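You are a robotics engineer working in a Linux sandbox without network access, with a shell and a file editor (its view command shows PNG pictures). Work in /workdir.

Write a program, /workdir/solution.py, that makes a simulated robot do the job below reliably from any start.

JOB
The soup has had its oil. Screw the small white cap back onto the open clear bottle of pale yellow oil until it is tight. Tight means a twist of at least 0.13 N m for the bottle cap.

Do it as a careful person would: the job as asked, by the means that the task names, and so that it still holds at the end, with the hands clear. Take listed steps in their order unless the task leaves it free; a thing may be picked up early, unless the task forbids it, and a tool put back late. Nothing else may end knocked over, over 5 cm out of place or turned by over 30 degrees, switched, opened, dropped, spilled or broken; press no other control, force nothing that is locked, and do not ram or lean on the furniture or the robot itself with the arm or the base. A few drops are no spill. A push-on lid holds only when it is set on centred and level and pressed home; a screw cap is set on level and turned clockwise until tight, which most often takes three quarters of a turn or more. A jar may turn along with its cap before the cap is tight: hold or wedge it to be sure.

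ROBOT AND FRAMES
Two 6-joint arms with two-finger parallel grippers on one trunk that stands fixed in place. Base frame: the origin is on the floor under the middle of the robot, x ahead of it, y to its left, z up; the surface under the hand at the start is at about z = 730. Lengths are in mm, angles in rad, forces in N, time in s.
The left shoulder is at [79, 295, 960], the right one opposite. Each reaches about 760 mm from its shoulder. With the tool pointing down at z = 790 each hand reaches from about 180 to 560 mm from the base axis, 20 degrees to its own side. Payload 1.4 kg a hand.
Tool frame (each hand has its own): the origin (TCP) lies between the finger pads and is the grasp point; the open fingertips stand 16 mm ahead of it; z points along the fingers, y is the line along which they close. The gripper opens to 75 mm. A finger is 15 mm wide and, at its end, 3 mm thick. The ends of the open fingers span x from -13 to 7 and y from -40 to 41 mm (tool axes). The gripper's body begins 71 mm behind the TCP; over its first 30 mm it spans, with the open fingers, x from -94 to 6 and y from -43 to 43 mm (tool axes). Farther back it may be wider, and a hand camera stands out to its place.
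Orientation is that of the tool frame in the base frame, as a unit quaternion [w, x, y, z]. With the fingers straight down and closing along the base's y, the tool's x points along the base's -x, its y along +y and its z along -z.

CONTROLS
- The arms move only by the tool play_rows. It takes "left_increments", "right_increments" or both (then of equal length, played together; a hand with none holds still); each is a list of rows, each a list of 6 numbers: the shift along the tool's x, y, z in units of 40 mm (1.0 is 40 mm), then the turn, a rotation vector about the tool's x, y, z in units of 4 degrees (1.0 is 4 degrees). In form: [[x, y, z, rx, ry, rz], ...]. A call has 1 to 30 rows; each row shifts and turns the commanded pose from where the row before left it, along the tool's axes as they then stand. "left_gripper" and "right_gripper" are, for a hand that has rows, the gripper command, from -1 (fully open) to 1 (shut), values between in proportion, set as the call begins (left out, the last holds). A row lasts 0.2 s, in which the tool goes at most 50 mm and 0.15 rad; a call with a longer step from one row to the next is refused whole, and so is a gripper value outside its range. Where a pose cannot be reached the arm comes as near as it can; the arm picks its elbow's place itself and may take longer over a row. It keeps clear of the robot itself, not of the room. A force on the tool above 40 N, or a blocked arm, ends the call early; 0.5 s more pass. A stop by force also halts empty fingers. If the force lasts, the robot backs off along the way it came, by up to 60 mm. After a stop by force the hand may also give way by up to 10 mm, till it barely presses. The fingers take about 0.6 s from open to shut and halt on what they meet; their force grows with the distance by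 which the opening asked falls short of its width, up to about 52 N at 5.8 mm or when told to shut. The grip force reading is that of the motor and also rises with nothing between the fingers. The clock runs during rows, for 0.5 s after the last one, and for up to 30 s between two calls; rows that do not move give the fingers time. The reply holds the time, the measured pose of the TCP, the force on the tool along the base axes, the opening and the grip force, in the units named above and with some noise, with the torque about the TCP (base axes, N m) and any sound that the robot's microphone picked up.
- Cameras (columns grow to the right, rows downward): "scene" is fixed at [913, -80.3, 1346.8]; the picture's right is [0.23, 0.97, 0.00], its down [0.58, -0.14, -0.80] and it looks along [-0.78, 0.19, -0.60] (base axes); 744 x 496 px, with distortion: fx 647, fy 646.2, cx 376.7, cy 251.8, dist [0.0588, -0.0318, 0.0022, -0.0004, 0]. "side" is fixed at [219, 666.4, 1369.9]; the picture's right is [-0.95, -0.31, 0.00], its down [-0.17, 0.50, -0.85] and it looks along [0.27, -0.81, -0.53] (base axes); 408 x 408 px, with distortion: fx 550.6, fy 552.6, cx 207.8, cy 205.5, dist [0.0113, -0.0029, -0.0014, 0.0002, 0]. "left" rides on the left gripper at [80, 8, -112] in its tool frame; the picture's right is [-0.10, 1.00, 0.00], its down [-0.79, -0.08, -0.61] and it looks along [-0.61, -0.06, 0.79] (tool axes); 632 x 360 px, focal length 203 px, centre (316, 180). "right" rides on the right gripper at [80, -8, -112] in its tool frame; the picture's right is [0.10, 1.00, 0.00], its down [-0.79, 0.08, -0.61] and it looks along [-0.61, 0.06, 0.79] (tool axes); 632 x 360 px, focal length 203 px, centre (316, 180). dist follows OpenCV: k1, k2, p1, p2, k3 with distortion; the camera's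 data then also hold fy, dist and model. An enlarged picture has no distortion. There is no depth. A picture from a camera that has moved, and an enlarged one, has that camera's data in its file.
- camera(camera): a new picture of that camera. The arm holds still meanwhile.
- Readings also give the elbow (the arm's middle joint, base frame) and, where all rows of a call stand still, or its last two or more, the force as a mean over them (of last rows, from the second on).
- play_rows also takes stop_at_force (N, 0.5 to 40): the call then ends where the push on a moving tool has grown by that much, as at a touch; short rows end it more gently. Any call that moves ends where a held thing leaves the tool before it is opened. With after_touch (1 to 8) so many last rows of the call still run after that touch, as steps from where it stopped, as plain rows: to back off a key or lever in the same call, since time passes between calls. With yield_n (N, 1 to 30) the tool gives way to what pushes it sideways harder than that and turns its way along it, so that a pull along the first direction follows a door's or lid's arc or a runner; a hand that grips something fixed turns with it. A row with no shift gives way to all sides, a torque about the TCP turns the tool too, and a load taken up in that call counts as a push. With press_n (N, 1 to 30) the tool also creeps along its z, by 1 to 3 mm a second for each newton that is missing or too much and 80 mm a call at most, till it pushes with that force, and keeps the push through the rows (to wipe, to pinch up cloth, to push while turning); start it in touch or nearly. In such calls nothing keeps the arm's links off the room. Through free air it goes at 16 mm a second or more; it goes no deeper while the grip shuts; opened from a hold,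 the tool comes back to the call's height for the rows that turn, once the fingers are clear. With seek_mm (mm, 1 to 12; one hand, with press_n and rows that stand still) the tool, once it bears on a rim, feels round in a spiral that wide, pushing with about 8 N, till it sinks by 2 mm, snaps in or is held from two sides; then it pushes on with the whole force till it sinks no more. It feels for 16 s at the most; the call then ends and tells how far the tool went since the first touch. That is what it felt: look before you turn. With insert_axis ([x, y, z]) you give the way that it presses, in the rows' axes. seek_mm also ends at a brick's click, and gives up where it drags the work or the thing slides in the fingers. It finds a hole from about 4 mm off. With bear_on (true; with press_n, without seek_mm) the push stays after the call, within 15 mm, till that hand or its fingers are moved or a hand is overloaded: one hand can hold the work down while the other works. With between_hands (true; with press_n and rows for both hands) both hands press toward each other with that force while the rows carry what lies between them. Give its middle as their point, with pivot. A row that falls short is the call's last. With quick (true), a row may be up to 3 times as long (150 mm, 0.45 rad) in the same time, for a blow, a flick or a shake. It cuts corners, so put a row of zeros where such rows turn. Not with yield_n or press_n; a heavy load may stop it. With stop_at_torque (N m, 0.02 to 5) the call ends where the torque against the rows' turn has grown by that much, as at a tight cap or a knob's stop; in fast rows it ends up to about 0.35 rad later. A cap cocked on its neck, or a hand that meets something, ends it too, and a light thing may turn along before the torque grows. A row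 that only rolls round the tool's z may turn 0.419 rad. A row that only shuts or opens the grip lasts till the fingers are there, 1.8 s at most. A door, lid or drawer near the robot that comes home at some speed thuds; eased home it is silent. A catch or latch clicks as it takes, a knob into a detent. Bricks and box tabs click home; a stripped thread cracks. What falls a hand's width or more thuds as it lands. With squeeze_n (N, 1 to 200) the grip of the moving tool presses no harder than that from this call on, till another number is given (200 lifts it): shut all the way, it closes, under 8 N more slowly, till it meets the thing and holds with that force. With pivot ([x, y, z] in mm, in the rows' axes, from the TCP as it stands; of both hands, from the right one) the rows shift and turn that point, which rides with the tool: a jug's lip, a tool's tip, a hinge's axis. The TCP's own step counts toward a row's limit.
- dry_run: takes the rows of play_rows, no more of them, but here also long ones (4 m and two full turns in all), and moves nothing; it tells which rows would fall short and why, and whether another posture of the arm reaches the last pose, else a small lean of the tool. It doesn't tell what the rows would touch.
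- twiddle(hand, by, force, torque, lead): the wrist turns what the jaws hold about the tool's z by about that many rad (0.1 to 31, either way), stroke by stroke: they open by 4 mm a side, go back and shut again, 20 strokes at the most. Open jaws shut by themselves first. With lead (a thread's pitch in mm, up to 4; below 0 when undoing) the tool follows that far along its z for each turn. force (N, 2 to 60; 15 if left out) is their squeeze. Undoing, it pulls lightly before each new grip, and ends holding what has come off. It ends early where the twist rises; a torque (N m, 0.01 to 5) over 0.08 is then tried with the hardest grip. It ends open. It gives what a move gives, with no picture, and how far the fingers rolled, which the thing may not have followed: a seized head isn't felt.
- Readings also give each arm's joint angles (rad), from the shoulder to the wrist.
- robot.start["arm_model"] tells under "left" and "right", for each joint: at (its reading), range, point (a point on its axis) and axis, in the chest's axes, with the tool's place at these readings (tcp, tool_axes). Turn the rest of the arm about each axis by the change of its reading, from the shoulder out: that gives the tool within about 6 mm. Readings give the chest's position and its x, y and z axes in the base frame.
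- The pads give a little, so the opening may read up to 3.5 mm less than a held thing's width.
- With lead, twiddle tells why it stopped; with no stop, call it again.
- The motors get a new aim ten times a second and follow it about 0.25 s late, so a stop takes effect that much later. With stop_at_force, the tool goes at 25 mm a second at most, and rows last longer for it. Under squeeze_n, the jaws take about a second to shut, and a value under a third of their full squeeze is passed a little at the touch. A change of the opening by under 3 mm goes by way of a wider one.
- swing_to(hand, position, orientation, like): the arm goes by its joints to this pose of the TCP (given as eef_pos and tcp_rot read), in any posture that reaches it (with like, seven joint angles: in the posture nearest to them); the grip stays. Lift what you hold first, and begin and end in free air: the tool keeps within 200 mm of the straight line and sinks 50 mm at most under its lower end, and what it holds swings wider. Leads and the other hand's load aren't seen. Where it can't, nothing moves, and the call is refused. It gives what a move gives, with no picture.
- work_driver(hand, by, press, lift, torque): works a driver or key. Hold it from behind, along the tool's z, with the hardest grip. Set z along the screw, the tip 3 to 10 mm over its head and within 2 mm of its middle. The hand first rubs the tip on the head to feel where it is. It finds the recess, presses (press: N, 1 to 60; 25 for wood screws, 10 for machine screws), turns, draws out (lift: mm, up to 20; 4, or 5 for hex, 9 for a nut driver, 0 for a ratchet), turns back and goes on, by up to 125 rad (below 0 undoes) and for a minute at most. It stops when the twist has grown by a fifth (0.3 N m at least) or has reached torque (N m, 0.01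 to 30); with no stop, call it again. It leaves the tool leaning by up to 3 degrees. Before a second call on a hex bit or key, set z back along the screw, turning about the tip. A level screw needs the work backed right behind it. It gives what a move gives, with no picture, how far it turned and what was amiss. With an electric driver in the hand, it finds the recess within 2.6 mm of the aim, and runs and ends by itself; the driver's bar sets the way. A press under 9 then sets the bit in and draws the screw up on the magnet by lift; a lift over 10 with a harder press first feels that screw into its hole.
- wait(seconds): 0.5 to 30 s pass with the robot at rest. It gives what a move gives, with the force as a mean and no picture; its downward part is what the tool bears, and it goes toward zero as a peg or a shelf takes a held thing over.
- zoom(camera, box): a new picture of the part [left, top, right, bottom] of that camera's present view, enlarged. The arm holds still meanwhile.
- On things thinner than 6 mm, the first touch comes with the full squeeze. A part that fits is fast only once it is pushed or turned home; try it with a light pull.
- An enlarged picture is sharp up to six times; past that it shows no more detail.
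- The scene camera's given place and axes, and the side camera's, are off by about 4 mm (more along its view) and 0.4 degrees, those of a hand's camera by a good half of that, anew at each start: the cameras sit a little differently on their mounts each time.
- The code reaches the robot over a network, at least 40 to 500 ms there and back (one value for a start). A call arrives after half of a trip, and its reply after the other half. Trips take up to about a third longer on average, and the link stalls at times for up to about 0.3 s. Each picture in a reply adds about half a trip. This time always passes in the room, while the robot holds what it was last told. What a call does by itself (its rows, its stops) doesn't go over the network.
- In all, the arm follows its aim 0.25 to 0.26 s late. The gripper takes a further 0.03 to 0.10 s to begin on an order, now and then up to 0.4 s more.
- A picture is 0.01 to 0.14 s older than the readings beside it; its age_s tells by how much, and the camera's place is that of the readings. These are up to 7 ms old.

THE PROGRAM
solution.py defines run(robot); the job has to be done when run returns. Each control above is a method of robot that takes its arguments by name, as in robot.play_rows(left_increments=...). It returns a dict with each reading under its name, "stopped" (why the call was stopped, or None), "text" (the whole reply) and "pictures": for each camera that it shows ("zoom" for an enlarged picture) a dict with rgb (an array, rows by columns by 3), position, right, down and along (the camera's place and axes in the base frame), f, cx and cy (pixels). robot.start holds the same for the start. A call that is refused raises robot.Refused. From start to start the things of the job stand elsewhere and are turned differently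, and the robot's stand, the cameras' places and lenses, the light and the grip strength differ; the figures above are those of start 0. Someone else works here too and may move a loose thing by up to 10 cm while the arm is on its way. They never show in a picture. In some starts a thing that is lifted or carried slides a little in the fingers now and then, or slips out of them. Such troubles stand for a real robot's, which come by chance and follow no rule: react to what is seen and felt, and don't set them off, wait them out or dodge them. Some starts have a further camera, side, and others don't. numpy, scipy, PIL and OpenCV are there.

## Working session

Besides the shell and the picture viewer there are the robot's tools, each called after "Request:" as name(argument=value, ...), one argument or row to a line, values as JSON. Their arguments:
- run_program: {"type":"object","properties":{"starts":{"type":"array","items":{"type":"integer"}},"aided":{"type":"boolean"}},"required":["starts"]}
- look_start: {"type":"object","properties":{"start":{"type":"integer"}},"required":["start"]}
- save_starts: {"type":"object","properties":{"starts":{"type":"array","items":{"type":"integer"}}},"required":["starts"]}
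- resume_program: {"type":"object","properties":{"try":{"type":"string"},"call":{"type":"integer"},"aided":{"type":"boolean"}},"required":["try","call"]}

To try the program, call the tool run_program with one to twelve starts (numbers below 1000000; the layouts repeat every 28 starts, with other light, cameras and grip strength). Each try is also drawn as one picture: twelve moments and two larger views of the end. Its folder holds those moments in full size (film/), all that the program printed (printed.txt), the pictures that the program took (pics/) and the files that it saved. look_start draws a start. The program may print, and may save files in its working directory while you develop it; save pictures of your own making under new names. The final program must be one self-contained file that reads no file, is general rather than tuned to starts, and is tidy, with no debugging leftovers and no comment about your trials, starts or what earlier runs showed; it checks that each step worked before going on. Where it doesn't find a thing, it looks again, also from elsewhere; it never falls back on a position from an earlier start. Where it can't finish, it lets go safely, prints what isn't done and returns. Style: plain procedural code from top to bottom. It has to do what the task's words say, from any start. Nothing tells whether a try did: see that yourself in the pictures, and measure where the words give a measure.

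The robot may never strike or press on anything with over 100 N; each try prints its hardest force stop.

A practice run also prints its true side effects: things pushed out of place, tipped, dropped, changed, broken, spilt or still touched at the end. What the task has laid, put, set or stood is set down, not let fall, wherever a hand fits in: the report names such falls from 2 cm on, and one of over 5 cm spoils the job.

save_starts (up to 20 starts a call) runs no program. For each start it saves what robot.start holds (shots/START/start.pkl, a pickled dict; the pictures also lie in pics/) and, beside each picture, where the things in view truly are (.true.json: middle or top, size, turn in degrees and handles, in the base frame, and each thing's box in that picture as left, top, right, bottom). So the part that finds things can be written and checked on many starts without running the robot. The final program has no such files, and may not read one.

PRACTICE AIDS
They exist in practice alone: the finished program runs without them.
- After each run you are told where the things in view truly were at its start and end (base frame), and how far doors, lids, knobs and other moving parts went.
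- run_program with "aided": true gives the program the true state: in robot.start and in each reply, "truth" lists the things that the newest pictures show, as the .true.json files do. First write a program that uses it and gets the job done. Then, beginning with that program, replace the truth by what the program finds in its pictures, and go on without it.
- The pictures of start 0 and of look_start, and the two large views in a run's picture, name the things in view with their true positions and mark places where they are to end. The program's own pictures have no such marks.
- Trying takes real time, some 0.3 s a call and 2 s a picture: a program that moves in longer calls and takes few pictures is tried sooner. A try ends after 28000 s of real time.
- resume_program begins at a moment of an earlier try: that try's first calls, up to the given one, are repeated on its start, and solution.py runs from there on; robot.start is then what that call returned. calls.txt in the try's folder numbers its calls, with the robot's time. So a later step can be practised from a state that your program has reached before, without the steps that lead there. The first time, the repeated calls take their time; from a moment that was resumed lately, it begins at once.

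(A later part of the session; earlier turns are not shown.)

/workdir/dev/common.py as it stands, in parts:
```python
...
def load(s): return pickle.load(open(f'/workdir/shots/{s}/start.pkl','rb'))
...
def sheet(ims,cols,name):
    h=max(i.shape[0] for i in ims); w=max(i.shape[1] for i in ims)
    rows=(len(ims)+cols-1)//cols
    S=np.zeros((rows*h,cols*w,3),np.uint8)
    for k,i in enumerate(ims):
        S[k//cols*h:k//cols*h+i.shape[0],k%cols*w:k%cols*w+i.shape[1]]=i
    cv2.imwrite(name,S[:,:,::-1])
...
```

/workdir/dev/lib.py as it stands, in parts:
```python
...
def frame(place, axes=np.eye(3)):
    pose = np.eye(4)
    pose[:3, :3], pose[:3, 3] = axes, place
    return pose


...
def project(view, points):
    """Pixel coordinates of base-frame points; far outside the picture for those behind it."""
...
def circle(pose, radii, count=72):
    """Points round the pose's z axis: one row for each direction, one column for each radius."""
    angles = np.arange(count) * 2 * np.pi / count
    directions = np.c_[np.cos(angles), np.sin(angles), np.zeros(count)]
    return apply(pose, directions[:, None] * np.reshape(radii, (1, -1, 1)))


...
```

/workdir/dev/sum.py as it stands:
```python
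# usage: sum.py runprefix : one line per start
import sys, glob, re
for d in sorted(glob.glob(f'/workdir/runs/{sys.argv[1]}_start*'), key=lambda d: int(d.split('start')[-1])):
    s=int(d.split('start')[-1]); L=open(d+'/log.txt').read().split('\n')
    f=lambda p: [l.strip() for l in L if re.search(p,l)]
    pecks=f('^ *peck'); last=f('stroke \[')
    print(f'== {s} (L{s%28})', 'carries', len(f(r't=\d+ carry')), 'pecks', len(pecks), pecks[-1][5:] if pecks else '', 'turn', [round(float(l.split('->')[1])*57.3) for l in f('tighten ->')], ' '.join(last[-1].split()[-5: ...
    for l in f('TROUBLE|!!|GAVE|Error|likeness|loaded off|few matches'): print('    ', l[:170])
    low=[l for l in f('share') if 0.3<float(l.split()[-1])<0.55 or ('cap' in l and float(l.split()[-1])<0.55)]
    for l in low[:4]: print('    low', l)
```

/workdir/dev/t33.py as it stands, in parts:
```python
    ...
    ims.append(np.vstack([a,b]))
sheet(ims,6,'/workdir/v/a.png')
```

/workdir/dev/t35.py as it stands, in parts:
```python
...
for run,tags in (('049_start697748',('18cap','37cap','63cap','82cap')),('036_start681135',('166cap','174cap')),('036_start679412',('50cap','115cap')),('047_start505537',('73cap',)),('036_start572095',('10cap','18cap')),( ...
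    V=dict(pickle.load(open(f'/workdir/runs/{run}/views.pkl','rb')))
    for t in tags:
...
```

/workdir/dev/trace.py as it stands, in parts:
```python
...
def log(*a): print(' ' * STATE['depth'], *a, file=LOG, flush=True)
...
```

Request:
run_program(
  starts=[210952,409614,409392,338749,528591,248117,763346,308963,493883,690809,37237,409498],
)

```text
start 210952: the program ran to its end; ended at 272 s after 134 calls; force stops 0; side effects: none; picture: runs/054_start210952/film.png
truly, at the start (base frame, mm): almond oil bottle middle [328.0, 46.0, 802.0], turned 109.0 degrees; marrow piece middle [411.0, -191.0, 825.0], turned 90.0 degrees; green pepper piece middle [439.0, -152.0, 824.0], turned 90.0 degrees; cabbage piece middle [455.0, -124.0, 825.0], turned 90.0 degrees; onion piece middle [471.0, -105.0, 823.0], turned 90.0 degrees; tomato piece middle [434.0, -194.0, 821.0], turned 90.0 degrees; marrow piece middle [450.0, -173.0, 823.0], turned 90.0 degrees; cabbage piece middle [468.0, -150.0, 825.0], turned 90.0 degrees; onion piece middle [478.0, -130.0, 823.0], turned 90.0 degrees; marrow piece middle [486.0, -160.0, 825.0], turned 90.0 degrees; marrow piece middle [508.0, -92.0, 825.0], turned 90.0 degrees; marrow piece middle [448.0, -231.0, 824.0], turned 90.0 degrees; pumpkin piece middle [506.0, -112.0, 822.0], turned 90.0 degrees; tomato piece middle [501.0, -140.0, 822.0], turned 90.0 degrees; tomato piece middle [478.0, -192.0, 820.0], turned 90.0 degrees; bottle cap middle [403.0, -305.0, 867.0], turned 87.0 degrees
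truly, at the end (base frame, mm): almond oil bottle middle [326.0, 47.0, 802.0], turned 106.0 degrees; bottle cap middle [403.0, -305.0, 867.0], turned 87.0 degrees; olive oil bottle middle [403.0, -305.0, 804.0], turned 87.0 degrees; salt shaker middle [360.0, 370.0, 774.0], turned 100.0 degrees; marrow piece middle [448.0, -231.0, 824.0], turned 90.0 degrees; marrow piece middle [466.0, -251.0, 825.0], turned 90.0 degrees; marrow piece middle [411.0, -191.0, 825.0], turned 90.0 degrees; tomato piece middle [434.0, -194.0, 821.0], turned 90.0 degrees; onion piece middle [476.0, -228.0, 823.0], turned 90.0 degrees; pepper shaker middle [350.0, 450.0, 774.0], turned 70.0 degrees; marrow piece middle [500.0, -246.0, 822.0], turned 90.0 degrees; marrow piece middle [450.0, -173.0, 823.0], turned 90.0 degrees; tomato piece middle [478.0, -192.0, 820.0], turned 90.0 degrees; green pepper piece middle [439.0, -152.0, 824.0], turned 90.0 degrees; marrow piece middle [538.0, -239.0, 823.0], turned 90.0 degrees; tomato piece middle [517.0, -197.0, 824.0], turned 90.0 degrees
The cap is on and tight: 0.33 N m after 279 degrees.

start 409614: the program ran to its end; ended at 430 s after 225 calls; force stops 0; side effects: none; picture: runs/054_start409614/film.png
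truly, at the start (base frame, mm): almond oil bottle middle [501.0, 11.0, 805.0], turned 143.0 degrees; marrow piece middle [461.0, -141.0, 825.0], turned 90.0 degrees; bottle cap middle [452.0, -256.0, 867.0], turned 87.0 degrees; green pepper piece middle [477.0, -172.0, 825.0], turned 90.0 degrees; tomato piece middle [484.0, -145.0, 821.0], turned 90.0 degrees; green pepper piece middle [489.0, -102.0, 824.0], turned 90.0 degrees; marrow piece middle [500.0, -123.0, 823.0], turned 90.0 degrees; marrow piece middle [498.0, -181.0, 824.0], turned 90.0 degrees; cabbage piece middle [505.0, -74.0, 825.0], turned 90.0 degrees; cabbage piece middle [518.0, -100.0, 825.0], turned 90.0 degrees; green pepper piece middle [520.0, -114.0, 825.0], turned 90.0 degrees; onion piece middle [528.0, -80.0, 823.0], turned 90.0 degrees; marrow piece middle [516.0, -201.0, 825.0], turned 90.0 degrees; tomato piece middle [528.0, -143.0, 820.0], turned 90.0 degrees; onion piece middle [521.0, -55.0, 823.0], turned 90.0 degrees; olive oil bottle middle [452.0, -256.0, 804.0], turned 87.0 degrees
truly, at the end (base frame, mm): almond oil bottle middle [500.0, 11.0, 805.0], turned 141.0 degrees; bottle cap middle [453.0, -256.0, 867.0], turned 87.0 degrees; salt shaker middle [410.0, 420.0, 774.0], turned 100.0 degrees; olive oil bottle middle [453.0, -256.0, 804.0], turned 87.0 degrees; green pepper piece middle [477.0, -172.0, 825.0], turned 90.0 degrees; pepper shaker middle [400.0, 500.0, 774.0], turned 70.0 degrees; marrow piece middle [516.0, -201.0, 825.0], turned 90.0 degrees; marrow piece middle [498.0, -181.0, 824.0], turned 90.0 degrees; marrow piece middle [461.0, -141.0, 825.0], turned 90.0 degrees; tomato piece middle [484.0, -145.0, 821.0], turned 90.0 degrees; onion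 piece middle [526.0, -178.0, 823.0], turned 90.0 degrees; marrow piece middle [550.0, -196.0, 822.0], turned 90.0 degrees; cabbage piece middle [555.0, -178.0, 826.0], turned 90.0 degrees; marrow piece middle [500.0, -123.0, 823.0], turned 90.0 degrees; steel ladle middle [504.0, -449.0, 742.0], turned -126.0 degrees; cabbage piece middle [556.0, -171.0, 826.0], turned 90.0 degrees
Trouble: the closed bottle is nowhere to be seen
Not done: the cap was turned tight, but the bottle is not seen standing in its place.

start 409392: the program ran to its end; ended at 285 s after 143 calls; force stops 0; side effects: none; picture: runs/054_start409392/film.png
truly, at the start (base frame, mm): almond oil bottle middle [431.0, 77.0, 802.0], turned -74.0 degrees; green pepper piece middle [489.0, -152.0, 824.0], turned 90.0 degrees; cabbage piece middle [505.0, -124.0, 825.0], turned 90.0 degrees; onion piece middle [504.0, -136.0, 825.0], turned 90.0 degrees; tomato piece middle [484.0, -195.0, 821.0], turned 90.0 degrees; marrow piece middle [500.0, -173.0, 823.0], turned 90.0 degrees; onion piece middle [521.0, -105.0, 823.0], turned 90.0 degrees; cabbage piece middle [518.0, -150.0, 825.0], turned 90.0 degrees; onion piece middle [528.0, -130.0, 823.0], turned 90.0 degrees; bottle cap middle [452.0, -306.0, 867.0], turned 87.0 degrees; marrow piece middle [498.0, -231.0, 824.0], turned 90.0 degrees; salt shaker middle [410.0, 370.0, 774.0], turned 100.0 degrees; marrow piece middle [536.0, -160.0, 825.0], turned 90.0 degrees; tomato piece middle [528.0, -193.0, 820.0], turned 90.0 degrees; marrow piece middle [558.0, -92.0, 825.0], turned 90.0 degrees; pumpkin piece middle [556.0, -112.0, 822.0], turned 90.0 degrees
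truly, at the end (base frame, mm): almond oil bottle middle [431.0, 78.0, 802.0], turned -60.0 degrees; bottle cap middle [452.0, -306.0, 867.0], turned 87.0 degrees; salt shaker middle [410.0, 370.0, 774.0], turned 100.0 degrees; olive oil bottle middle [452.0, -306.0, 804.0], turned 87.0 degrees; pepper shaker middle [400.0, 450.0, 774.0], turned 70.0 degrees; bottle cap middle [431.0, 78.0, 870.0], turned -66.0 degrees; marrow piece middle [498.0, -231.0, 824.0], turned 90.0 degrees; tomato piece middle [484.0, -195.0, 821.0], turned 90.0 degrees; onion piece middle [526.0, -228.0, 823.0], turned 90.0 degrees; marrow piece middle [500.0, -173.0, 823.0], turned 90.0 degrees; marrow piece middle [550.0, -246.0, 822.0], turned 90.0 degrees; green pepper piece middle [489.0, -152.0, 824.0], turned 90.0 degrees; tomato piece middle [528.0, -193.0, 820.0], turned 90.0 degrees; cabbage piece middle [518.0, -150.0, 825.0], turned 90.0 degrees; onion piece middle [504.0, -136.0, 825.0], turned 90.0 degrees; marrow piece middle [536.0, -160.0, 825.0], turned 90.0 degrees
The cap is on and tight: 0.30 N m after 278 degrees.

start 338749: the program ran to its end; ended at 296 s after 148 calls; force stops 0; side effects: none; picture: runs/054_start338749/film.png
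truly, at the start (base frame, mm): almond oil bottle middle [400.0, 44.0, 802.0], turned -14.0 degrees; marrow piece middle [411.0, -191.0, 825.0], turned 90.0 degrees; green pepper piece middle [439.0, -152.0, 824.0], turned 90.0 degrees; cabbage piece middle [455.0, -124.0, 825.0], turned 90.0 degrees; onion piece middle [471.0, -105.0, 823.0], turned 90.0 degrees; tomato piece middle [434.0, -194.0, 821.0], turned 90.0 degrees; marrow piece middle [450.0, -173.0, 823.0], turned 90.0 degrees; cabbage piece middle [468.0, -150.0, 825.0], turned 90.0 degrees; onion piece middle [478.0, -130.0, 823.0], turned 90.0 degrees; green pepper piece middle [427.0, -222.0, 825.0], turned 90.0 degrees; green pepper piece middle [470.0, -164.0, 825.0], turned 90.0 degrees; marrow piece middle [486.0, -160.0, 825.0], turned 90.0 degrees; marrow piece middle [508.0, -92.0, 825.0], turned 90.0 degrees; marrow piece middle [448.0, -231.0, 824.0], turned 90.0 degrees; pumpkin piece middle [506.0, -112.0, 822.0], turned 90.0 degrees; tomato piece middle [501.0, -140.0, 822.0], turned 90.0 degrees
truly, at the end (base frame, mm): almond oil bottle middle [400.0, 45.0, 802.0], turned -21.0 degrees; bottle cap middle [403.0, -305.0, 867.0], turned 87.0 degrees; olive oil bottle middle [403.0, -305.0, 804.0], turned 87.0 degrees; salt shaker middle [360.0, 370.0, 774.0], turned 100.0 degrees; green pepper piece middle [427.0, -222.0, 825.0], turned 90.0 degrees; marrow piece middle [448.0, -231.0, 824.0], turned 90.0 degrees; marrow piece middle [411.0, -191.0, 825.0], turned 90.0 degrees; tomato piece middle [434.0, -194.0, 821.0], turned 90.0 degrees; pepper shaker middle [350.0, 450.0, 774.0], turned 70.0 degrees; marrow piece middle [500.0, -246.0, 822.0], turned 90.0 degrees; marrow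 piece middle [450.0, -173.0, 823.0], turned 90.0 degrees; tomato piece middle [478.0, -192.0, 820.0], turned 90.0 degrees; green pepper piece middle [439.0, -152.0, 824.0], turned 90.0 degrees; green pepper piece middle [470.0, -164.0, 825.0], turned 90.0 degrees; bottle cap middle [400.0, 45.0, 870.0], turned -53.0 degrees; cabbage piece middle [468.0, -150.0, 825.0], turned 90.0 degrees
The cap is on and tight: 0.38 N m after 281 degrees.

start 528591: the program ran to its end; ended at 542 s after 247 calls; force stops 0; side effects: none; picture: runs/054_start528591/film.png
truly, at the start (base frame, mm): almond oil bottle middle [530.0, -76.0, 805.0], turned 15.0 degrees; marrow piece middle [411.0, -241.0, 825.0], turned 90.0 degrees; green pepper piece middle [439.0, -202.0, 824.0], turned 90.0 degrees; tomato piece middle [434.0, -245.0, 821.0], turned 90.0 degrees; bottle cap middle [402.0, -356.0, 867.0], turned 87.0 degrees; onion piece middle [454.0, -186.0, 825.0], turned 90.0 degrees; cabbage piece middle [455.0, -174.0, 825.0], turned 90.0 degrees; marrow piece middle [450.0, -223.0, 823.0], turned 90.0 degrees; cabbage piece middle [468.0, -200.0, 825.0], turned 90.0 degrees; green pepper piece middle [470.0, -214.0, 825.0], turned 90.0 degrees; onion piece middle [471.0, -155.0, 823.0], turned 90.0 degrees; marrow piece middle [448.0, -281.0, 824.0], turned 90.0 degrees; onion piece middle [478.0, -180.0, 823.0], turned 90.0 degrees; marrow piece middle [486.0, -210.0, 825.0], turned 90.0 degrees; tomato piece middle [478.0, -243.0, 820.0], turned 90.0 degrees; onion piece middle [476.0, -278.0, 823.0], turned 90.0 degrees
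truly, at the end (base frame, mm): almond oil bottle middle [537.0, -80.0, 805.0], turned 15.0 degrees; bottle cap middle [402.0, -356.0, 867.0], turned 87.0 degrees; marrow piece middle [411.0, -241.0, 825.0], turned 90.0 degrees; marrow piece middle [448.0, -281.0, 824.0], turned 90.0 degrees; olive oil bottle middle [402.0, -356.0, 804.0], turned 87.0 degrees; salt shaker middle [360.0, 320.0, 774.0], turned 100.0 degrees; marrow piece middle [466.0, -301.0, 825.0], turned 90.0 degrees; tomato piece middle [434.0, -245.0, 821.0], turned 90.0 degrees; onion piece middle [476.0, -278.0, 823.0], turned 90.0 degrees; pepper shaker middle [350.0, 400.0, 774.0], turned 70.0 degrees; marrow piece middle [450.0, -223.0, 823.0], turned 90.0 degrees; green pepper piece middle [439.0, -202.0, 824.0], turned 90.0 degrees; marrow piece middle [500.0, -296.0, 822.0], turned 90.0 degrees; tomato piece middle [478.0, -243.0, 820.0], turned 90.0 degrees; cabbage piece middle [505.0, -278.0, 826.0], turned 90.0 degrees; cabbage piece middle [506.0, -271.0, 826.0], turned 90.0 degrees
Trouble: the closed bottle is nowhere to be seen
Not done: the cap was turned tight, but the bottle is not seen standing in its place.

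start 248117: the program ran to its end; ended at 346 s after 196 calls; force stops 0; side effects: none; picture: runs/054_start248117/film.png
truly, at the start (base frame, mm): almond oil bottle middle [483.0, 60.0, 802.0], turned -113.0 degrees; marrow piece middle [461.0, -191.0, 825.0], turned 90.0 degrees; green pepper piece middle [489.0, -152.0, 824.0], turned 90.0 degrees; cabbage piece middle [505.0, -124.0, 825.0], turned 90.0 degrees; tomato piece middle [484.0, -194.0, 821.0], turned 90.0 degrees; marrow piece middle [500.0, -173.0, 823.0], turned 90.0 degrees; onion piece middle [521.0, -105.0, 823.0], turned 90.0 degrees; cabbage piece middle [518.0, -150.0, 825.0], turned 90.0 degrees; salt shaker middle [410.0, 370.0, 774.0], turned 100.0 degrees; onion piece middle [528.0, -130.0, 823.0], turned 90.0 degrees; bottle cap middle [453.0, -305.0, 867.0], turned 87.0 degrees; marrow piece middle [498.0, -231.0, 824.0], turned 90.0 degrees; marrow piece middle [536.0, -160.0, 825.0], turned 90.0 degrees; tomato piece middle [528.0, -192.0, 820.0], turned 90.0 degrees; marrow piece middle [558.0, -92.0, 825.0], turned 90.0 degrees; tomato piece middle [551.0, -140.0, 822.0], turned 90.0 degrees
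truly, at the end (base frame, mm): almond oil bottle middle [483.0, 58.0, 802.0], turned -123.0 degrees; bottle cap middle [453.0, -305.0, 867.0], turned 87.0 degrees; salt shaker middle [410.0, 370.0, 774.0], turned 100.0 degrees; olive oil bottle middle [453.0, -305.0, 804.0], turned 87.0 degrees; pepper shaker middle [400.0, 450.0, 774.0], turned 70.0 degrees; marrow piece middle [461.0, -191.0, 825.0], turned 90.0 degrees; marrow piece middle [498.0, -231.0, 824.0], turned 90.0 degrees; marrow piece middle [516.0, -251.0, 825.0], turned 90.0 degrees; tomato piece middle [484.0, -194.0, 821.0], turned 90.0 degrees; onion piece middle [526.0, -228.0, 823.0], turned 90.0 degrees; bottle cap middle [483.0, 58.0, 870.0], turned -113.0 degrees; marrow piece middle [500.0, -173.0, 823.0], turned 90.0 degrees; marrow piece middle [550.0, -246.0, 822.0], turned 90.0 degrees; green pepper piece middle [489.0, -152.0, 824.0], turned 90.0 degrees; cabbage piece middle [555.0, -228.0, 826.0], turned 90.0 degrees; tomato piece middle [528.0, -192.0, 820.0], turned 90.0 degrees
The cap is on and tight: 0.30 N m after 284 degrees.

start 763346: the program ran to its end; ended at 382 s after 197 calls; force stops 0; side effects: none; picture: runs/054_start763346/film.png
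truly, at the start (base frame, mm): almond oil bottle middle [350.0, -102.0, 802.0], turned 93.0 degrees; marrow piece middle [461.0, -191.0, 825.0], turned 90.0 degrees; green pepper piece middle [489.0, -152.0, 824.0], turned 90.0 degrees; bottle cap middle [453.0, -305.0, 867.0], turned 87.0 degrees; tomato piece middle [484.0, -194.0, 821.0], turned 90.0 degrees; marrow piece middle [500.0, -173.0, 823.0], turned 90.0 degrees; cabbage piece middle [505.0, -124.0, 825.0], turned 90.0 degrees; cabbage piece middle [518.0, -150.0, 825.0], turned 90.0 degrees; marrow piece middle [498.0, -231.0, 824.0], turned 90.0 degrees; green pepper piece middle [520.0, -164.0, 825.0], turned 90.0 degrees; onion piece middle [521.0, -105.0, 823.0], turned 90.0 degrees; onion piece middle [528.0, -130.0, 823.0], turned 90.0 degrees; tomato piece middle [528.0, -192.0, 820.0], turned 90.0 degrees; marrow piece middle [536.0, -160.0, 825.0], turned 90.0 degrees; marrow piece middle [516.0, -251.0, 825.0], turned 90.0 degrees; onion piece middle [526.0, -228.0, 823.0], turned 90.0 degrees
truly, at the end (base frame, mm): almond oil bottle middle [351.0, -95.0, 802.0], turned 75.0 degrees; bottle cap middle [453.0, -305.0, 867.0], turned 87.0 degrees; salt shaker middle [410.0, 370.0, 774.0], turned 100.0 degrees; olive oil bottle middle [453.0, -305.0, 804.0], turned 87.0 degrees; marrow piece middle [461.0, -191.0, 825.0], turned 90.0 degrees; pepper shaker middle [400.0, 450.0, 774.0], turned 70.0 degrees; marrow piece middle [498.0, -231.0, 824.0], turned 90.0 degrees; marrow piece middle [516.0, -251.0, 825.0], turned 90.0 degrees; bottle cap middle [351.0, -95.0, 870.0], turned -78.0 degrees; tomato piece middle [484.0, -194.0, 821.0], turned 90.0 degrees; onion piece middle [526.0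, -228.0, 823.0], turned 90.0 degrees; marrow piece middle [500.0, -173.0, 823.0], turned 90.0 degrees; marrow piece middle [550.0, -246.0, 822.0], turned 90.0 degrees; green pepper piece middle [489.0, -152.0, 824.0], turned 90.0 degrees; cabbage piece middle [555.0, -228.0, 826.0], turned 90.0 degrees; tomato piece middle [528.0, -192.0, 820.0], turned 90.0 degrees
The cap is on and tight: 0.37 N m after 295 degrees.

start 308963: the program ran to its end; ended at 284 s after 130 calls; force stops 0; side effects: none; picture: runs/054_start308963/film.png
truly, at the start (base frame, mm): almond oil bottle middle [326.0, -16.0, 802.0], turned 42.0 degrees; marrow piece middle [411.0, -191.0, 825.0], turned 90.0 degrees; green pepper piece middle [439.0, -152.0, 824.0], turned 90.0 degrees; tomato piece middle [434.0, -194.0, 821.0], turned 90.0 degrees; bottle cap middle [403.0, -305.0, 867.0], turned 87.0 degrees; marrow piece middle [450.0, -173.0, 823.0], turned 90.0 degrees; cabbage piece middle [455.0, -124.0, 825.0], turned 90.0 degrees; cabbage piece middle [468.0, -150.0, 825.0], turned 90.0 degrees; green pepper piece middle [470.0, -164.0, 825.0], turned 90.0 degrees; marrow piece middle [448.0, -231.0, 824.0], turned 90.0 degrees; onion piece middle [471.0, -105.0, 823.0], turned 90.0 degrees; onion piece middle [478.0, -130.0, 823.0], turned 90.0 degrees; marrow piece middle [486.0, -160.0, 825.0], turned 90.0 degrees; tomato piece middle [478.0, -192.0, 820.0], turned 90.0 degrees; onion piece middle [476.0, -228.0, 823.0], turned 90.0 degrees; marrow piece middle [466.0, -251.0, 825.0], turned 90.0 degrees
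truly, at the end (base frame, mm): almond oil bottle middle [326.0, -14.0, 802.0], turned 44.0 degrees; bottle cap middle [403.0, -305.0, 867.0], turned 87.0 degrees; olive oil bottle middle [403.0, -305.0, 804.0], turned 87.0 degrees; salt shaker middle [360.0, 370.0, 774.0], turned 100.0 degrees; marrow piece middle [448.0, -231.0, 824.0], turned 90.0 degrees; marrow piece middle [466.0, -251.0, 825.0], turned 90.0 degrees; marrow piece middle [411.0, -191.0, 825.0], turned 90.0 degrees; tomato piece middle [434.0, -194.0, 821.0], turned 90.0 degrees; onion piece middle [476.0, -228.0, 823.0], turned 90.0 degrees; pepper shaker middle [350.0, 450.0, 774.0], turned 70.0 degrees; marrow piece middle [500.0, -246.0, 822.0], turned 90.0 degrees; cabbage piece middle [505.0, -228.0, 826.0], turned 90.0 degrees; marrow piece middle [450.0, -173.0, 823.0], turned 90.0 degrees; tomato piece middle [478.0, -192.0, 820.0], turned 90.0 degrees; green pepper piece middle [439.0, -152.0, 824.0], turned 90.0 degrees; green pepper piece middle [470.0, -164.0, 825.0], turned 90.0 degrees
The cap is on and tight: 0.46 N m after 277 degrees.

start 493883: the program ran to its end; ended at 315 s after 172 calls; force stops 0; side effects: none; picture: runs/054_start493883/film.png
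truly, at the start (base frame, mm): almond oil bottle middle [412.0, 24.0, 805.0], turned 81.0 degrees; marrow piece middle [411.0, -141.0, 825.0], turned 90.0 degrees; bottle cap middle [402.0, -256.0, 867.0], turned 87.0 degrees; green pepper piece middle [439.0, -102.0, 824.0], turned 90.0 degrees; green pepper piece middle [427.0, -172.0, 825.0], turned 90.0 degrees; tomato piece middle [434.0, -145.0, 821.0], turned 90.0 degrees; marrow piece middle [450.0, -123.0, 823.0], turned 90.0 degrees; cabbage piece middle [455.0, -74.0, 825.0], turned 90.0 degrees; marrow piece middle [448.0, -181.0, 824.0], turned 90.0 degrees; cabbage piece middle [468.0, -100.0, 825.0], turned 90.0 degrees; green pepper piece middle [470.0, -114.0, 825.0], turned 90.0 degrees; onion piece middle [478.0, -80.0, 823.0], turned 90.0 degrees; onion piece middle [471.0, -55.0, 823.0], turned 90.0 degrees; tomato piece middle [478.0, -143.0, 820.0], turned 90.0 degrees; marrow piece middle [486.0, -110.0, 825.0], turned 90.0 degrees; onion piece middle [476.0, -178.0, 823.0], turned 90.0 degrees
truly, at the end (base frame, mm): almond oil bottle middle [416.0, 25.0, 805.0], turned 75.0 degrees; bottle cap middle [402.0, -256.0, 867.0], turned 87.0 degrees; olive oil bottle middle [402.0, -256.0, 804.0], turned 87.0 degrees; salt shaker middle [360.0, 420.0, 774.0], turned 100.0 degrees; green pepper piece middle [427.0, -172.0, 825.0], turned 90.0 degrees; marrow piece middle [466.0, -201.0, 825.0], turned 90.0 degrees; marrow piece middle [448.0, -181.0, 824.0], turned 90.0 degrees; marrow piece middle [411.0, -141.0, 825.0], turned 90.0 degrees; onion piece middle [476.0, -178.0, 823.0], turned 90.0 degrees; tomato piece middle [434.0, -145.0, 821.0], turned 90.0 degrees; marrow piece middle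 [500.0, -196.0, 822.0], turned 90.0 degrees; pepper shaker middle [350.0, 500.0, 774.0], turned 70.0 degrees; cabbage piece middle [505.0, -178.0, 826.0], turned 90.0 degrees; steel ladle middle [454.0, -449.0, 742.0], turned -126.0 degrees; cabbage piece middle [506.0, -171.0, 826.0], turned 90.0 degrees; marrow piece middle [450.0, -123.0, 823.0], turned 90.0 degrees
The cap is on and tight: 0.45 N m after 279 degrees.

start 690809: the program ran to its end; ended at 455 s after 242 calls; force stops 0; side effects: none; picture: runs/054_start690809/film.png
truly, at the start (base frame, mm): almond oil bottle middle [494.0, -78.0, 805.0], turned 9.0 degrees; green pepper piece middle [439.0, -202.0, 824.0], turned 90.0 degrees; tomato piece middle [434.0, -245.0, 821.0], turned 90.0 degrees; bottle cap middle [402.0, -356.0, 867.0], turned 87.0 degrees; marrow piece middle [450.0, -223.0, 823.0], turned 90.0 degrees; cabbage piece middle [468.0, -200.0, 825.0], turned 90.0 degrees; marrow piece middle [448.0, -281.0, 824.0], turned 90.0 degrees; onion piece middle [478.0, -180.0, 823.0], turned 90.0 degrees; marrow piece middle [486.0, -210.0, 825.0], turned 90.0 degrees; tomato piece middle [478.0, -243.0, 820.0], turned 90.0 degrees; onion piece middle [476.0, -278.0, 823.0], turned 90.0 degrees; tomato piece middle [501.0, -190.0, 822.0], turned 90.0 degrees; pumpkin piece middle [506.0, -162.0, 822.0], turned 90.0 degrees; tomato piece middle [517.0, -247.0, 824.0], turned 90.0 degrees; marrow piece middle [500.0, -296.0, 822.0], turned 90.0 degrees; olive oil bottle middle [402.0, -356.0, 804.0], turned 87.0 degrees
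truly, at the end (base frame, mm): almond oil bottle middle [497.0, -77.0, 805.0], turned 5.0 degrees; bottle cap middle [403.0, -356.0, 867.0], turned 87.0 degrees; marrow piece middle [448.0, -281.0, 824.0], turned 90.0 degrees; olive oil bottle middle [403.0, -356.0, 804.0], turned 87.0 degrees; salt shaker middle [360.0, 320.0, 774.0], turned 100.0 degrees; tomato piece middle [434.0, -245.0, 821.0], turned 90.0 degrees; onion piece middle [476.0, -278.0, 823.0], turned 90.0 degrees; pepper shaker middle [350.0, 400.0, 774.0], turned 70.0 degrees; marrow piece middle [450.0, -223.0, 823.0], turned 90.0 degrees; green pepper piece middle [439.0, -202.0, 824.0], turned 90.0 degrees; marrow piece middle [500.0, -296.0, 822.0], turned 90.0 degrees; tomato piece middle [478.0, -243.0, 820.0], turned 90.0 degrees; cabbage piece middle [468.0, -200.0, 825.0], turned 90.0 degrees; marrow piece middle [486.0, -210.0, 825.0], turned 90.0 degrees; tomato piece middle [517.0, -247.0, 824.0], turned 90.0 degrees; marrow piece middle [538.0, -289.0, 823.0], turned 90.0 degrees
Trouble: the closed bottle is nowhere to be seen
Not done: the cap was turned tight, but the bottle is not seen standing in its place.

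start 37237: the program ran to its end; ended at 523 s after 227 calls; force stops 0; side effects: none; picture: runs/054_start37237/film.png
truly, at the start (base frame, mm): almond oil bottle middle [469.0, -35.0, 805.0], turned 141.0 degrees; marrow piece middle [461.0, -191.0, 825.0], turned 90.0 degrees; green pepper piece middle [489.0, -152.0, 824.0], turned 90.0 degrees; tomato piece middle [484.0, -194.0, 821.0], turned 90.0 degrees; bottle cap middle [453.0, -305.0, 867.0], turned 87.0 degrees; cabbage piece middle [505.0, -124.0, 825.0], turned 90.0 degrees; marrow piece middle [500.0, -173.0, 823.0], turned 90.0 degrees; cabbage piece middle [518.0, -150.0, 825.0], turned 90.0 degrees; green pepper piece middle [520.0, -164.0, 825.0], turned 90.0 degrees; marrow piece middle [498.0, -231.0, 824.0], turned 90.0 degrees; onion piece middle [521.0, -105.0, 823.0], turned 90.0 degrees; onion piece middle [528.0, -130.0, 823.0], turned 90.0 degrees; marrow piece middle [536.0, -160.0, 825.0], turned 90.0 degrees; tomato piece middle [528.0, -192.0, 820.0], turned 90.0 degrees; onion piece middle [526.0, -228.0, 823.0], turned 90.0 degrees; marrow piece middle [516.0, -251.0, 825.0], turned 90.0 degrees
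truly, at the end (base frame, mm): almond oil bottle middle [471.0, -36.0, 805.0], turned 144.0 degrees; bottle cap middle [453.0, -305.0, 867.0], turned 87.0 degrees; salt shaker middle [410.0, 370.0, 774.0], turned 100.0 degrees; olive oil bottle middle [453.0, -305.0, 804.0], turned 87.0 degrees; marrow piece middle [461.0, -191.0, 825.0], turned 90.0 degrees; pepper shaker middle [400.0, 450.0, 774.0], turned 70.0 degrees; marrow piece middle [498.0, -231.0, 824.0], turned 90.0 degrees; marrow piece middle [516.0, -251.0, 825.0], turned 90.0 degrees; tomato piece middle [484.0, -194.0, 821.0], turned 90.0 degrees; onion piece middle [526.0, -228.0, 823.0], turned 90.0 degrees; marrow piece middle [500.0, -173.0, 823.0], turned 90.0 degrees; marrow piece middle [550.0, -246.0, 822.0], turned 90.0 degrees; green pepper piece middle [489.0, -152.0, 824.0], turned 90.0 degrees; tomato piece middle [528.0, -192.0, 820.0], turned 90.0 degrees; green pepper piece middle [520.0, -164.0, 825.0], turned 90.0 degrees; cabbage piece middle [518.0, -150.0, 825.0], turned 90.0 degrees
Trouble: the closed bottle is nowhere to be seen
Not done: the cap was turned tight, but the bottle is not seen standing in its place.

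start 409498: the program ran to its end; ended at 651 s after 306 calls; force stops 0; side effects: none; picture: runs/054_start409498/film.png
truly, at the start (base frame, mm): almond oil bottle middle [568.0, -34.0, 805.0], turned 28.0 degrees; marrow piece middle [461.0, -191.0, 825.0], turned 90.0 degrees; green pepper piece middle [489.0, -152.0, 824.0], turned 90.0 degrees; tomato piece middle [484.0, -194.0, 821.0], turned 90.0 degrees; cabbage piece middle [505.0, -124.0, 825.0], turned 90.0 degrees; bottle cap middle [453.0, -305.0, 867.0], turned 87.0 degrees; marrow piece middle [500.0, -173.0, 823.0], turned 90.0 degrees; cabbage piece middle [518.0, -150.0, 825.0], turned 90.0 degrees; marrow piece middle [498.0, -231.0, 824.0], turned 90.0 degrees; onion piece middle [521.0, -105.0, 823.0], turned 90.0 degrees; onion piece middle [528.0, -130.0, 823.0], turned 90.0 degrees; marrow piece middle [536.0, -160.0, 825.0], turned 90.0 degrees; tomato piece middle [528.0, -192.0, 820.0], turned 90.0 degrees; onion piece middle [526.0, -228.0, 823.0], turned 90.0 degrees; marrow piece middle [516.0, -251.0, 825.0], turned 90.0 degrees; tomato piece middle [551.0, -140.0, 822.0], turned 90.0 degrees
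truly, at the end (base frame, mm): almond oil bottle middle [576.0, -36.0, 805.0], turned 27.0 degrees; bottle cap middle [453.0, -305.0, 867.0], turned 87.0 degrees; salt shaker middle [410.0, 370.0, 774.0], turned 100.0 degrees; olive oil bottle middle [453.0, -305.0, 804.0], turned 87.0 degrees; pepper shaker middle [400.0, 450.0, 774.0], turned 70.0 degrees; marrow piece middle [461.0, -191.0, 825.0], turned 90.0 degrees; marrow piece middle [498.0, -231.0, 824.0], turned 90.0 degrees; marrow piece middle [516.0, -251.0, 825.0], turned 90.0 degrees; tomato piece middle [484.0, -194.0, 821.0], turned 90.0 degrees; onion piece middle [526.0, -228.0, 823.0], turned 90.0 degrees; marrow piece middle [500.0, -173.0, 823.0], turned 90.0 degrees; marrow piece middle [550.0, -246.0, 822.0], turned 90.0 degrees; green pepper piece middle [489.0, -152.0, 824.0], turned 90.0 degrees; cabbage piece middle [555.0, -228.0, 826.0], turned 90.0 degrees; tomato piece middle [528.0, -192.0, 820.0], turned 90.0 degrees; cabbage piece middle [518.0, -150.0, 825.0], turned 90.0 degrees
Trouble: the left hand was stopped on its way: stopped in row 5 (left hand): the held thing left the tool; the commanded pose is now the measured one
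Trouble: the left hand was stopped on its way: stopped in row 5 (left hand): the held thing left the tool; the commanded pose is now the measured one
Trouble: the closed bottle is nowhere to be seen
Not done: the cap was turned tight, but the bottle is not seen standing in its place.
```

```bash
cd /workdir/dev; python3 sum.py 054 2>/dev/null | grep -v "low"; grep -v "stroke\|peck" ../runs/054_start409498/log.txt | cut -c1-170 | head -60; cat > t36.py <<'EOF'
import glob,re,pickle,numpy as np
from lib import *
from common import sheet
ims=[]
for d in sorted(glob.glob('/workdir/runs/054_start*')):
    L=open(d+'/log.txt').read(); n=int(re.search(r'#(\d+) t=\d+ confirm_closed',L).group(1))
    V=[(t,v) for t,v in pickle.load(open(d+'/views.pkl','rb')) if re.fullmatch(r'\d+cap',t) and int(t[:-3])>n]
    t,v=V[0]; i=v['rgb'].copy()
    for p in project(v,circle(frame(v['found']),[12.9],24)[:,0]): cv2.circle(i,tuple(p.astype(int)),2,(0,255,0),-1)
    i=cv2.resize(i,None,fx=.55,fy=.55,interpolation=cv2.INTER_AREA); cv2.putText(i,f"{d.split('start')[1]} {t} {v['share']:.2f}",(4,16),0,0.55,(255,255,0),2); ims.append(i)
sheet(ims,4,'/workdir/v/a.png')
EOF
python3 t36.py
```

```text
== 37237 (L25) carries 3 pecks 4 [  2.3   0.1 -15.5] F 4.4 turn [280] 26/15 32/25 29/24 24/21 50/36 end 227 522.8 real 1406
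     #225 TROUBLE in confirm_closed the closed bottle is nowhere to be seen
     GAVE UP g
== 210952 (L0) carries 0 pecks 2 [  0.6   0.1 -13.1] F 6.5 turn [279] 24.5 42.2 25/11 28/16 41/20 end 134 272.2 real 810
== 248117 (L9) carries 3 pecks 4 [  1.7  -0.3 -12.4] F 5.8 turn [284] 27/14 27/14 28/11 35/23 38/26 end 196 346.1 real 970
     loaded off [-1.7  1.6 -5. ] w 20.9
== 308963 (L11) carries 0 pecks 2 [ -0.6  -0.6 -10.8] F 8.4 turn [277] 22/18 33/16 31/13 28/12 53/43 end 130 283.4 real 865
== 338749 (L5) carries 1 pecks 2 [ -0.8   0.4 -12.6] F 5.6 turn [281] 25/15 27/16 29/12 36/16 46/28 end 148 295.8 real 885
== 409392 (L4) carries 1 pecks 4 [  1.1  -0.3 -13.3] F 5.7 turn [278] 21/12 28/13 26/18 31/16 38/29 end 143 284.6 real 824
== 409498 (L26) carries 5 pecks 2 [ -0.2   0.2 -12.2] F 6.3 turn [280] 15/7 27/17 30/16 36/28 63/43 end 306 651.2 real 1865
     #28 !! stopped in row 5 (left hand): the held thing left the tool; the commanded pose is now the measured one
     #29 TROUBLE in carry the left hand was stopped on its way: stopped in row 5 (left hand): the held thing left the tool; the commanded pose is now the measured one
     #69 !! stopped in row 5 (left hand): the held thing left the tool; the commanded pose is now the measured one
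     #70 TROUBLE in carry the left hand was stopped on its way: stopped in row 5 (left hand): the held thing left the tool; the commanded pose is now the measured one
     #304 TROUBLE in confirm_closed the closed bottle is nowhere to be seen
     GAVE UP g
== 409614 (L2) carries 3 pecks 2 [ -0.7   0.4 -12.5] F 6.2 turn [278] 23/9 29/12 26/14 31/14 36/20 end 225 430.3 real 1296
     few matches side 18
     #223 TROUBLE in confirm_closed the closed bottle is nowhere to be seen
     GAVE UP g
== 493883 (L19) carries 2 pecks 2 [  0.9  -0.6 -13.4] F 7.0 turn [279] 26/14 23/19 28/16 35/25 53/33 end 172 315.1 real 1241
== 528591 (L7) carries 3 pecks 6 [ -1.9   1.  -11. ] F 6.5 turn [278] 27/15 24/17 27/19 26/21 42/32 end 247 542.0 real 1525
     loaded off [-0.6  0.3 -6.6] w 20.9
     loaded off [-2.5  2.9 -3.8] w 20.9
     loaded off [-0.7  0.9 -6.1] w 24.3
     loaded off [ 3.3 -3.1  2.4] w 24.3
     #245 TROUBLE in confirm_closed the closed bottle is nowhere to be seen
     GAVE UP g
== 690809 (L21) carries 3 pecks 8 [  0.6  -0.6 -13.1] F 3.8 turn [287] 23/17 22/20 31/23 36/27 45/30 end 242 455.0 real 1337
     loaded off [-1.2  2.1 -6. ] w 20.8
     loaded off [-3.5  2.2 -3.5] w 20.8
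     loaded off [-1.7  4.2 -2.6] w 24.4
     #240 TROUBLE in confirm_closed the closed bottle is nowhere to be seen
     GAVE UP g
== 763346 (L10) carries 3 pecks 4 [  2.3  -0.6 -14.1] F 5.7 turn [295] 24/12 31/17 28/16 28/17 45/27 end 197 381.6 real 1026
     loaded off [-0.8 -0.4 14. ] w 20.4
 #0 t=0 close_bottle 
  #11 cap [588.   91.  744.8] -> [0.3 0.8 0.5] share 0.89
  #14 mouth [566. -34. 875.] -> [1.7 2.  0. ] share 0.53
  #14 t=42 bring_bottle_near 
   plan_carry  _ bottle [567.7 -32.  875. ] [440. 100. 875.] -> (<h-53 t47> 38 10.94)
   #14 t=42 take  bottle [567.7 -32.  875. ] <h-53 t47>
    #19 mouth [567.7 -32.  875. ] -> [ 0.2 -1.8  0.9] share 0.58
    grip left 10 -> 21.1
    grip left 45 -> 20.9
   take -> [567.9 -33.8 875.9]
   #27 t=83 carry  [440.1  99.8 858.4]<h-53 t47> 38
    #28 !! stopped in row 5 (left hand): the held thing left the tool; the commanded pose is now the measured one
   #29 TROUBLE in carry the left hand was stopped on its way: stopped in row 5 (left hand): the held thing left the tool; the commanded pose is now the measured one
 #32 t=90 close_bottle 
  #43 cap [588.   91.  744.8] -> [-0.4  0.7  0.2] share 0.92
  #46 mouth [560. -30. 875.] -> [ 8.6 -3.  -0. ] share 0.10
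  #47 mouth [ 446. -300.  875.] -> [ 3.8 11.2  0. ] share 0.12
  #48 mouth [ 553. -236.  875.] -> [-1.8  2.6  0. ] share 0.00
  #49 mouth [697. -84. 875.] -> [ 4.7 -1.3  0. ] share 0.00
  #52 mouth [561. -30. 875.] -> [ 0.5 -0.9 -0.1] share 0.86
  #52 t=141 bring_bottle_near 
   plan_carry  _ bottle [561.5 -30.9 874.9] [440.  100.  874.9] -> (<h-13 t47> 38 1.41)
   #52 t=141 take  bottle [561.5 -30.9 874.9] <h-13 t47>
    #57 mouth [561.5 -30.9 875. ] -> [0.8 0.8 0.6] share 0.57
    settle left [ 0.8 -0.   1.2]
    grip left 10 -> 21.7
    grip left 45 -> 20.8
   take -> [562.4 -30.1 875.6]
   #68 t=180 carry  [438.9  99.7 856.1]<h-13 t47> 38
    #69 !! stopped in row 5 (left hand): the held thing left the tool; the commanded pose is now the measured one
   #70 TROUBLE in carry the left hand was stopped on its way: stopped in row 5 (left hand): the held thing left the tool; the commanded pose is now the measured one
 #73 t=187 close_bottle 
  #84 cap [588.   92.  744.8] -> [-0.9  0.   0.1] share 0.90
  #87 mouth [556. -25. 875.] -> [-8.7 10.2 -0. ] share 0.10
  #88 mouth [ 553. -235.  875.] -> [-1.8  3.1  0. ] share 0.00
  #89 mouth [ 610. -150.  875.] -> [-12.7   5.7   0. ] share 0.10
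  #90 mouth [ 532. -180.  875.] -> [14.6  0.5  0. ] share 0.17
  #93 mouth [556. -25. 875.] -> [ 0.4 -0.4 -0.5] share 0.90
  #93 t=238 bring_bottle_near 
   plan_carry  _ bottle [556.4 -25.4 874.5] [440.  100.  874.5] -> (<h-3 t40> 38 13.57)
   #93 t=238 take  bottle [556.4 -25.4 874.5] <h-3 t40>
    #98 mouth [556.4 -25.4 875. ] -> [1.7 0.7 0.5] share 0.65
    grip left 10 -> 21.1
    grip left 45 -> 20.8
   take -> [558.1 -24.7 875.5]
   #107 t=277 carry  [441.7 101.6 857.9]<h-3 t40> 38
   plan_carry  _ cap [587.1  92.  744.9] [500.  160.  744.9] -> (<h-82 t47> 18 17.47)
   #112 t=287 take  cap [587.1  92.  744.9] <h-82 t47>
    #118 cap [587.1  92.  744.8] -> [ 1.3 -2.8 -0.2] share 0.58
    grip left 22 -> 25.0
   take -> [588.4  89.2 744.6]
   #122 t=311 carry  [498.6 168.2 747.2]<h-81 t47> 18
   #131 mouth [440. 100. 875.] -> [-4.8  1.5 -1.1] share 1.00
   grip right 10 -> 39.7
   grip right 200 -> 38.6
   #150 mouth [435.2 101.5 875. ] -> [-1.5  0.1 -1. ] share 1.00
  #150 t=358 fetch_cap 
   #150 t=358 take  cap [500.  160.  744.9] <h-18 t0>
    #155 cap [500.  160.  744.8] -> [ 2.2  0.6 -0.1] share 0.88
    grip left 22 -> 25.0
```

View /workdir/v/a.png

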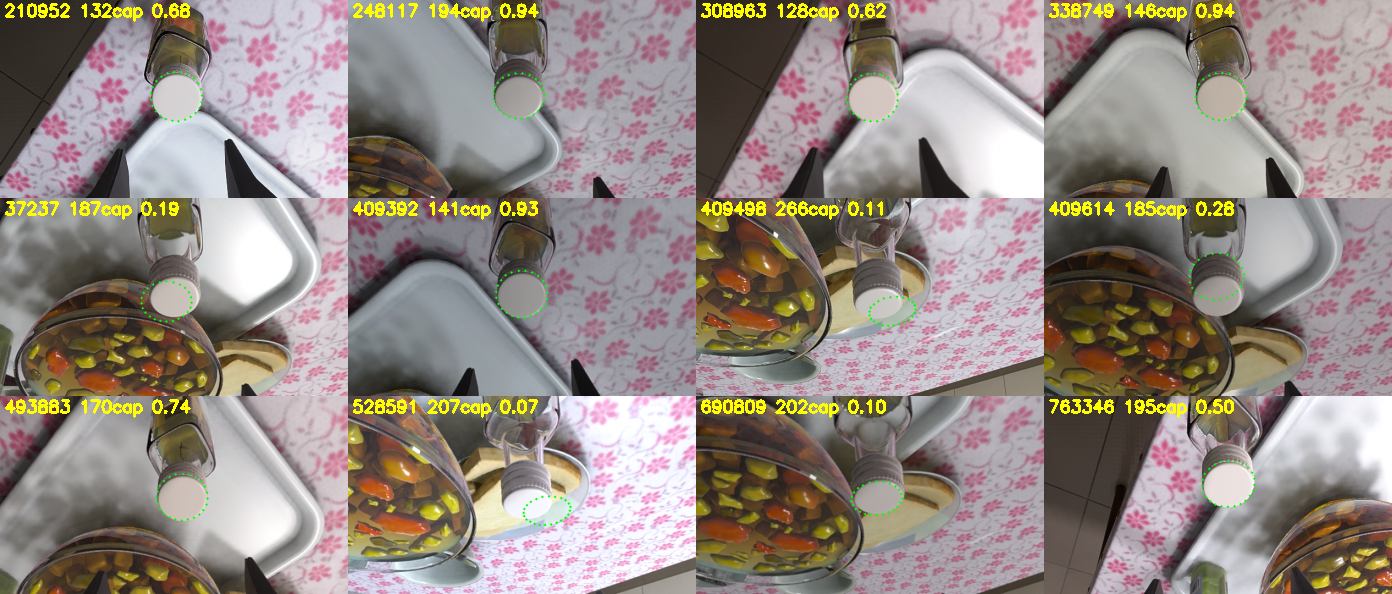

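```bash
cd /workdir/dev; sed -n 24,32p ../runs/054_start409498/calls.txt | cut -c1-200; cat > ../solution.py <<'EOF'
import numpy as np, cv2
from scipy.spatial.transform import Rotation
def run(robot):
    r = robot.start
    R = Rotation.from_quat(np.roll(r['left_tcp_rot'], -1)).as_matrix()
    up = R.T @ [0, 0, 1.0]
    ims = []
    def show(r):
        print(r['t'], r['left_eef_pos'], 'F', r['left_force'], 'w', r['left_grip_width'], r['left_grip_force'], (r['stopped'] or '')[:60], [l for l in r['text'].split('\n') if 'sound' in l.lower() or 'thud' in l.lower()])
        ims.append(cv2.resize(robot.zoom(camera='left', box=[196, 120, 436, 300])['pictures']['zoom']['rgb'], (400, 300)))
    show(r)
    for k in range(7):
        r = robot.play_rows(left_increments=[[*(up * 4 / 40), 0, 0, 0]] * 2); show(r)
    cv2.imwrite('lift.png', np.vstack([np.hstack(ims[:4]), np.hstack(ims[4:])])[..., ::-1])
EOF
```

```text
24 79.5 s play_rows
25 80.4 s play_rows
26 81.9 s play_rows
27 82.8 s play_rows
28 85.1 s play_rows
29 86.0 s swing_to
30 88.0 s play_rows
31 89.0 s play_rows
32 90.0 s swing_to
```

Request:
resume_program(
  try="054_start409498",
  call=27,
)

```text
start 409498: the program ran to its end; ended at 92 s after 15 calls; force stops 0; side effects: almond oil was pushed out of place; almond oil is still touched; picture: runs/055_start409498/film.png
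truly, at the start (base frame, mm): almond oil bottle middle [568.0, -34.0, 805.0], turned 28.0 degrees; marrow piece middle [461.0, -191.0, 825.0], turned 90.0 degrees; green pepper piece middle [489.0, -152.0, 824.0], turned 90.0 degrees; tomato piece middle [484.0, -194.0, 821.0], turned 90.0 degrees; cabbage piece middle [505.0, -124.0, 825.0], turned 90.0 degrees; bottle cap middle [453.0, -305.0, 867.0], turned 87.0 degrees; marrow piece middle [500.0, -173.0, 823.0], turned 90.0 degrees; cabbage piece middle [518.0, -150.0, 825.0], turned 90.0 degrees; marrow piece middle [498.0, -231.0, 824.0], turned 90.0 degrees; onion piece middle [521.0, -105.0, 823.0], turned 90.0 degrees; onion piece middle [528.0, -130.0, 823.0], turned 90.0 degrees; marrow piece middle [536.0, -160.0, 825.0], turned 90.0 degrees; tomato piece middle [528.0, -192.0, 820.0], turned 90.0 degrees; onion piece middle [526.0, -228.0, 823.0], turned 90.0 degrees; marrow piece middle [516.0, -251.0, 825.0], turned 90.0 degrees; tomato piece middle [551.0, -140.0, 822.0], turned 90.0 degrees
truly, at the end (base frame, mm): almond oil bottle middle [555.0, -24.0, 825.0], turned 29.0 degrees; pumpkin piece middle [556.0, -112.0, 822.0], turned 90.0 degrees; marrow piece middle [599.0, -121.0, 824.0], turned 90.0 degrees; onion piece middle [528.0, -130.0, 823.0], turned 90.0 degrees; cabbage piece middle [505.0, -124.0, 825.0], turned 90.0 degrees; tomato piece middle [551.0, -140.0, 822.0], turned 90.0 degrees; green pepper piece middle [578.0, -144.0, 825.0], turned 90.0 degrees; marrow piece middle [593.0, -140.0, 823.0], turned 90.0 degrees; onion piece middle [504.0, -136.0, 825.0], turned 90.0 degrees; cabbage piece middle [568.0, -156.0, 826.0], turned 90.0 degrees; cabbage piece middle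 [518.0, -150.0, 825.0], turned 90.0 degrees; marrow piece middle [536.0, -160.0, 825.0], turned 90.0 degrees; marrow piece middle [617.0, -157.0, 824.0], turned 90.0 degrees; green pepper piece middle [520.0, -164.0, 825.0], turned 90.0 degrees; green pepper piece middle [489.0, -152.0, 824.0], turned 90.0 degrees; tomato piece middle [586.0, -172.0, 821.0], turned 90.0 degrees
81.8 [567.9, -36.5, 867.6] F [-3.6, 1.8, 0.9] w 20.9 40.5  []
83.1 [564.7, -36.7, 868.5] F [0.4, -0.5, -2.2] w 20.9 41.2  []
84.5 [563.5, -33.1, 869.1] F [1.9, -1.1, -2.6] w 20.9 41.2  []
85.8 [562.8, -33.9, 873.6] F [-0.3, 0.3, -1.8] w 21.4 0.2  []
87.2 [562.0, -32.5, 876.8] F [-2.6, 0.6, -3.5] w 21.3 0.0  []
88.5 [561.6, -32.2, 881.7] F [-0.5, 0.8, -4.0] w 19.4 42.8  []
89.9 [560.9, -31.8, 888.5] F [-1.1, 0.5, -4.6] w 19.4 42.6  []
91.2 [562.5, -32.6, 897.2] F [-0.8, 0.1, -4.6] w 19.4 41.5  []
```

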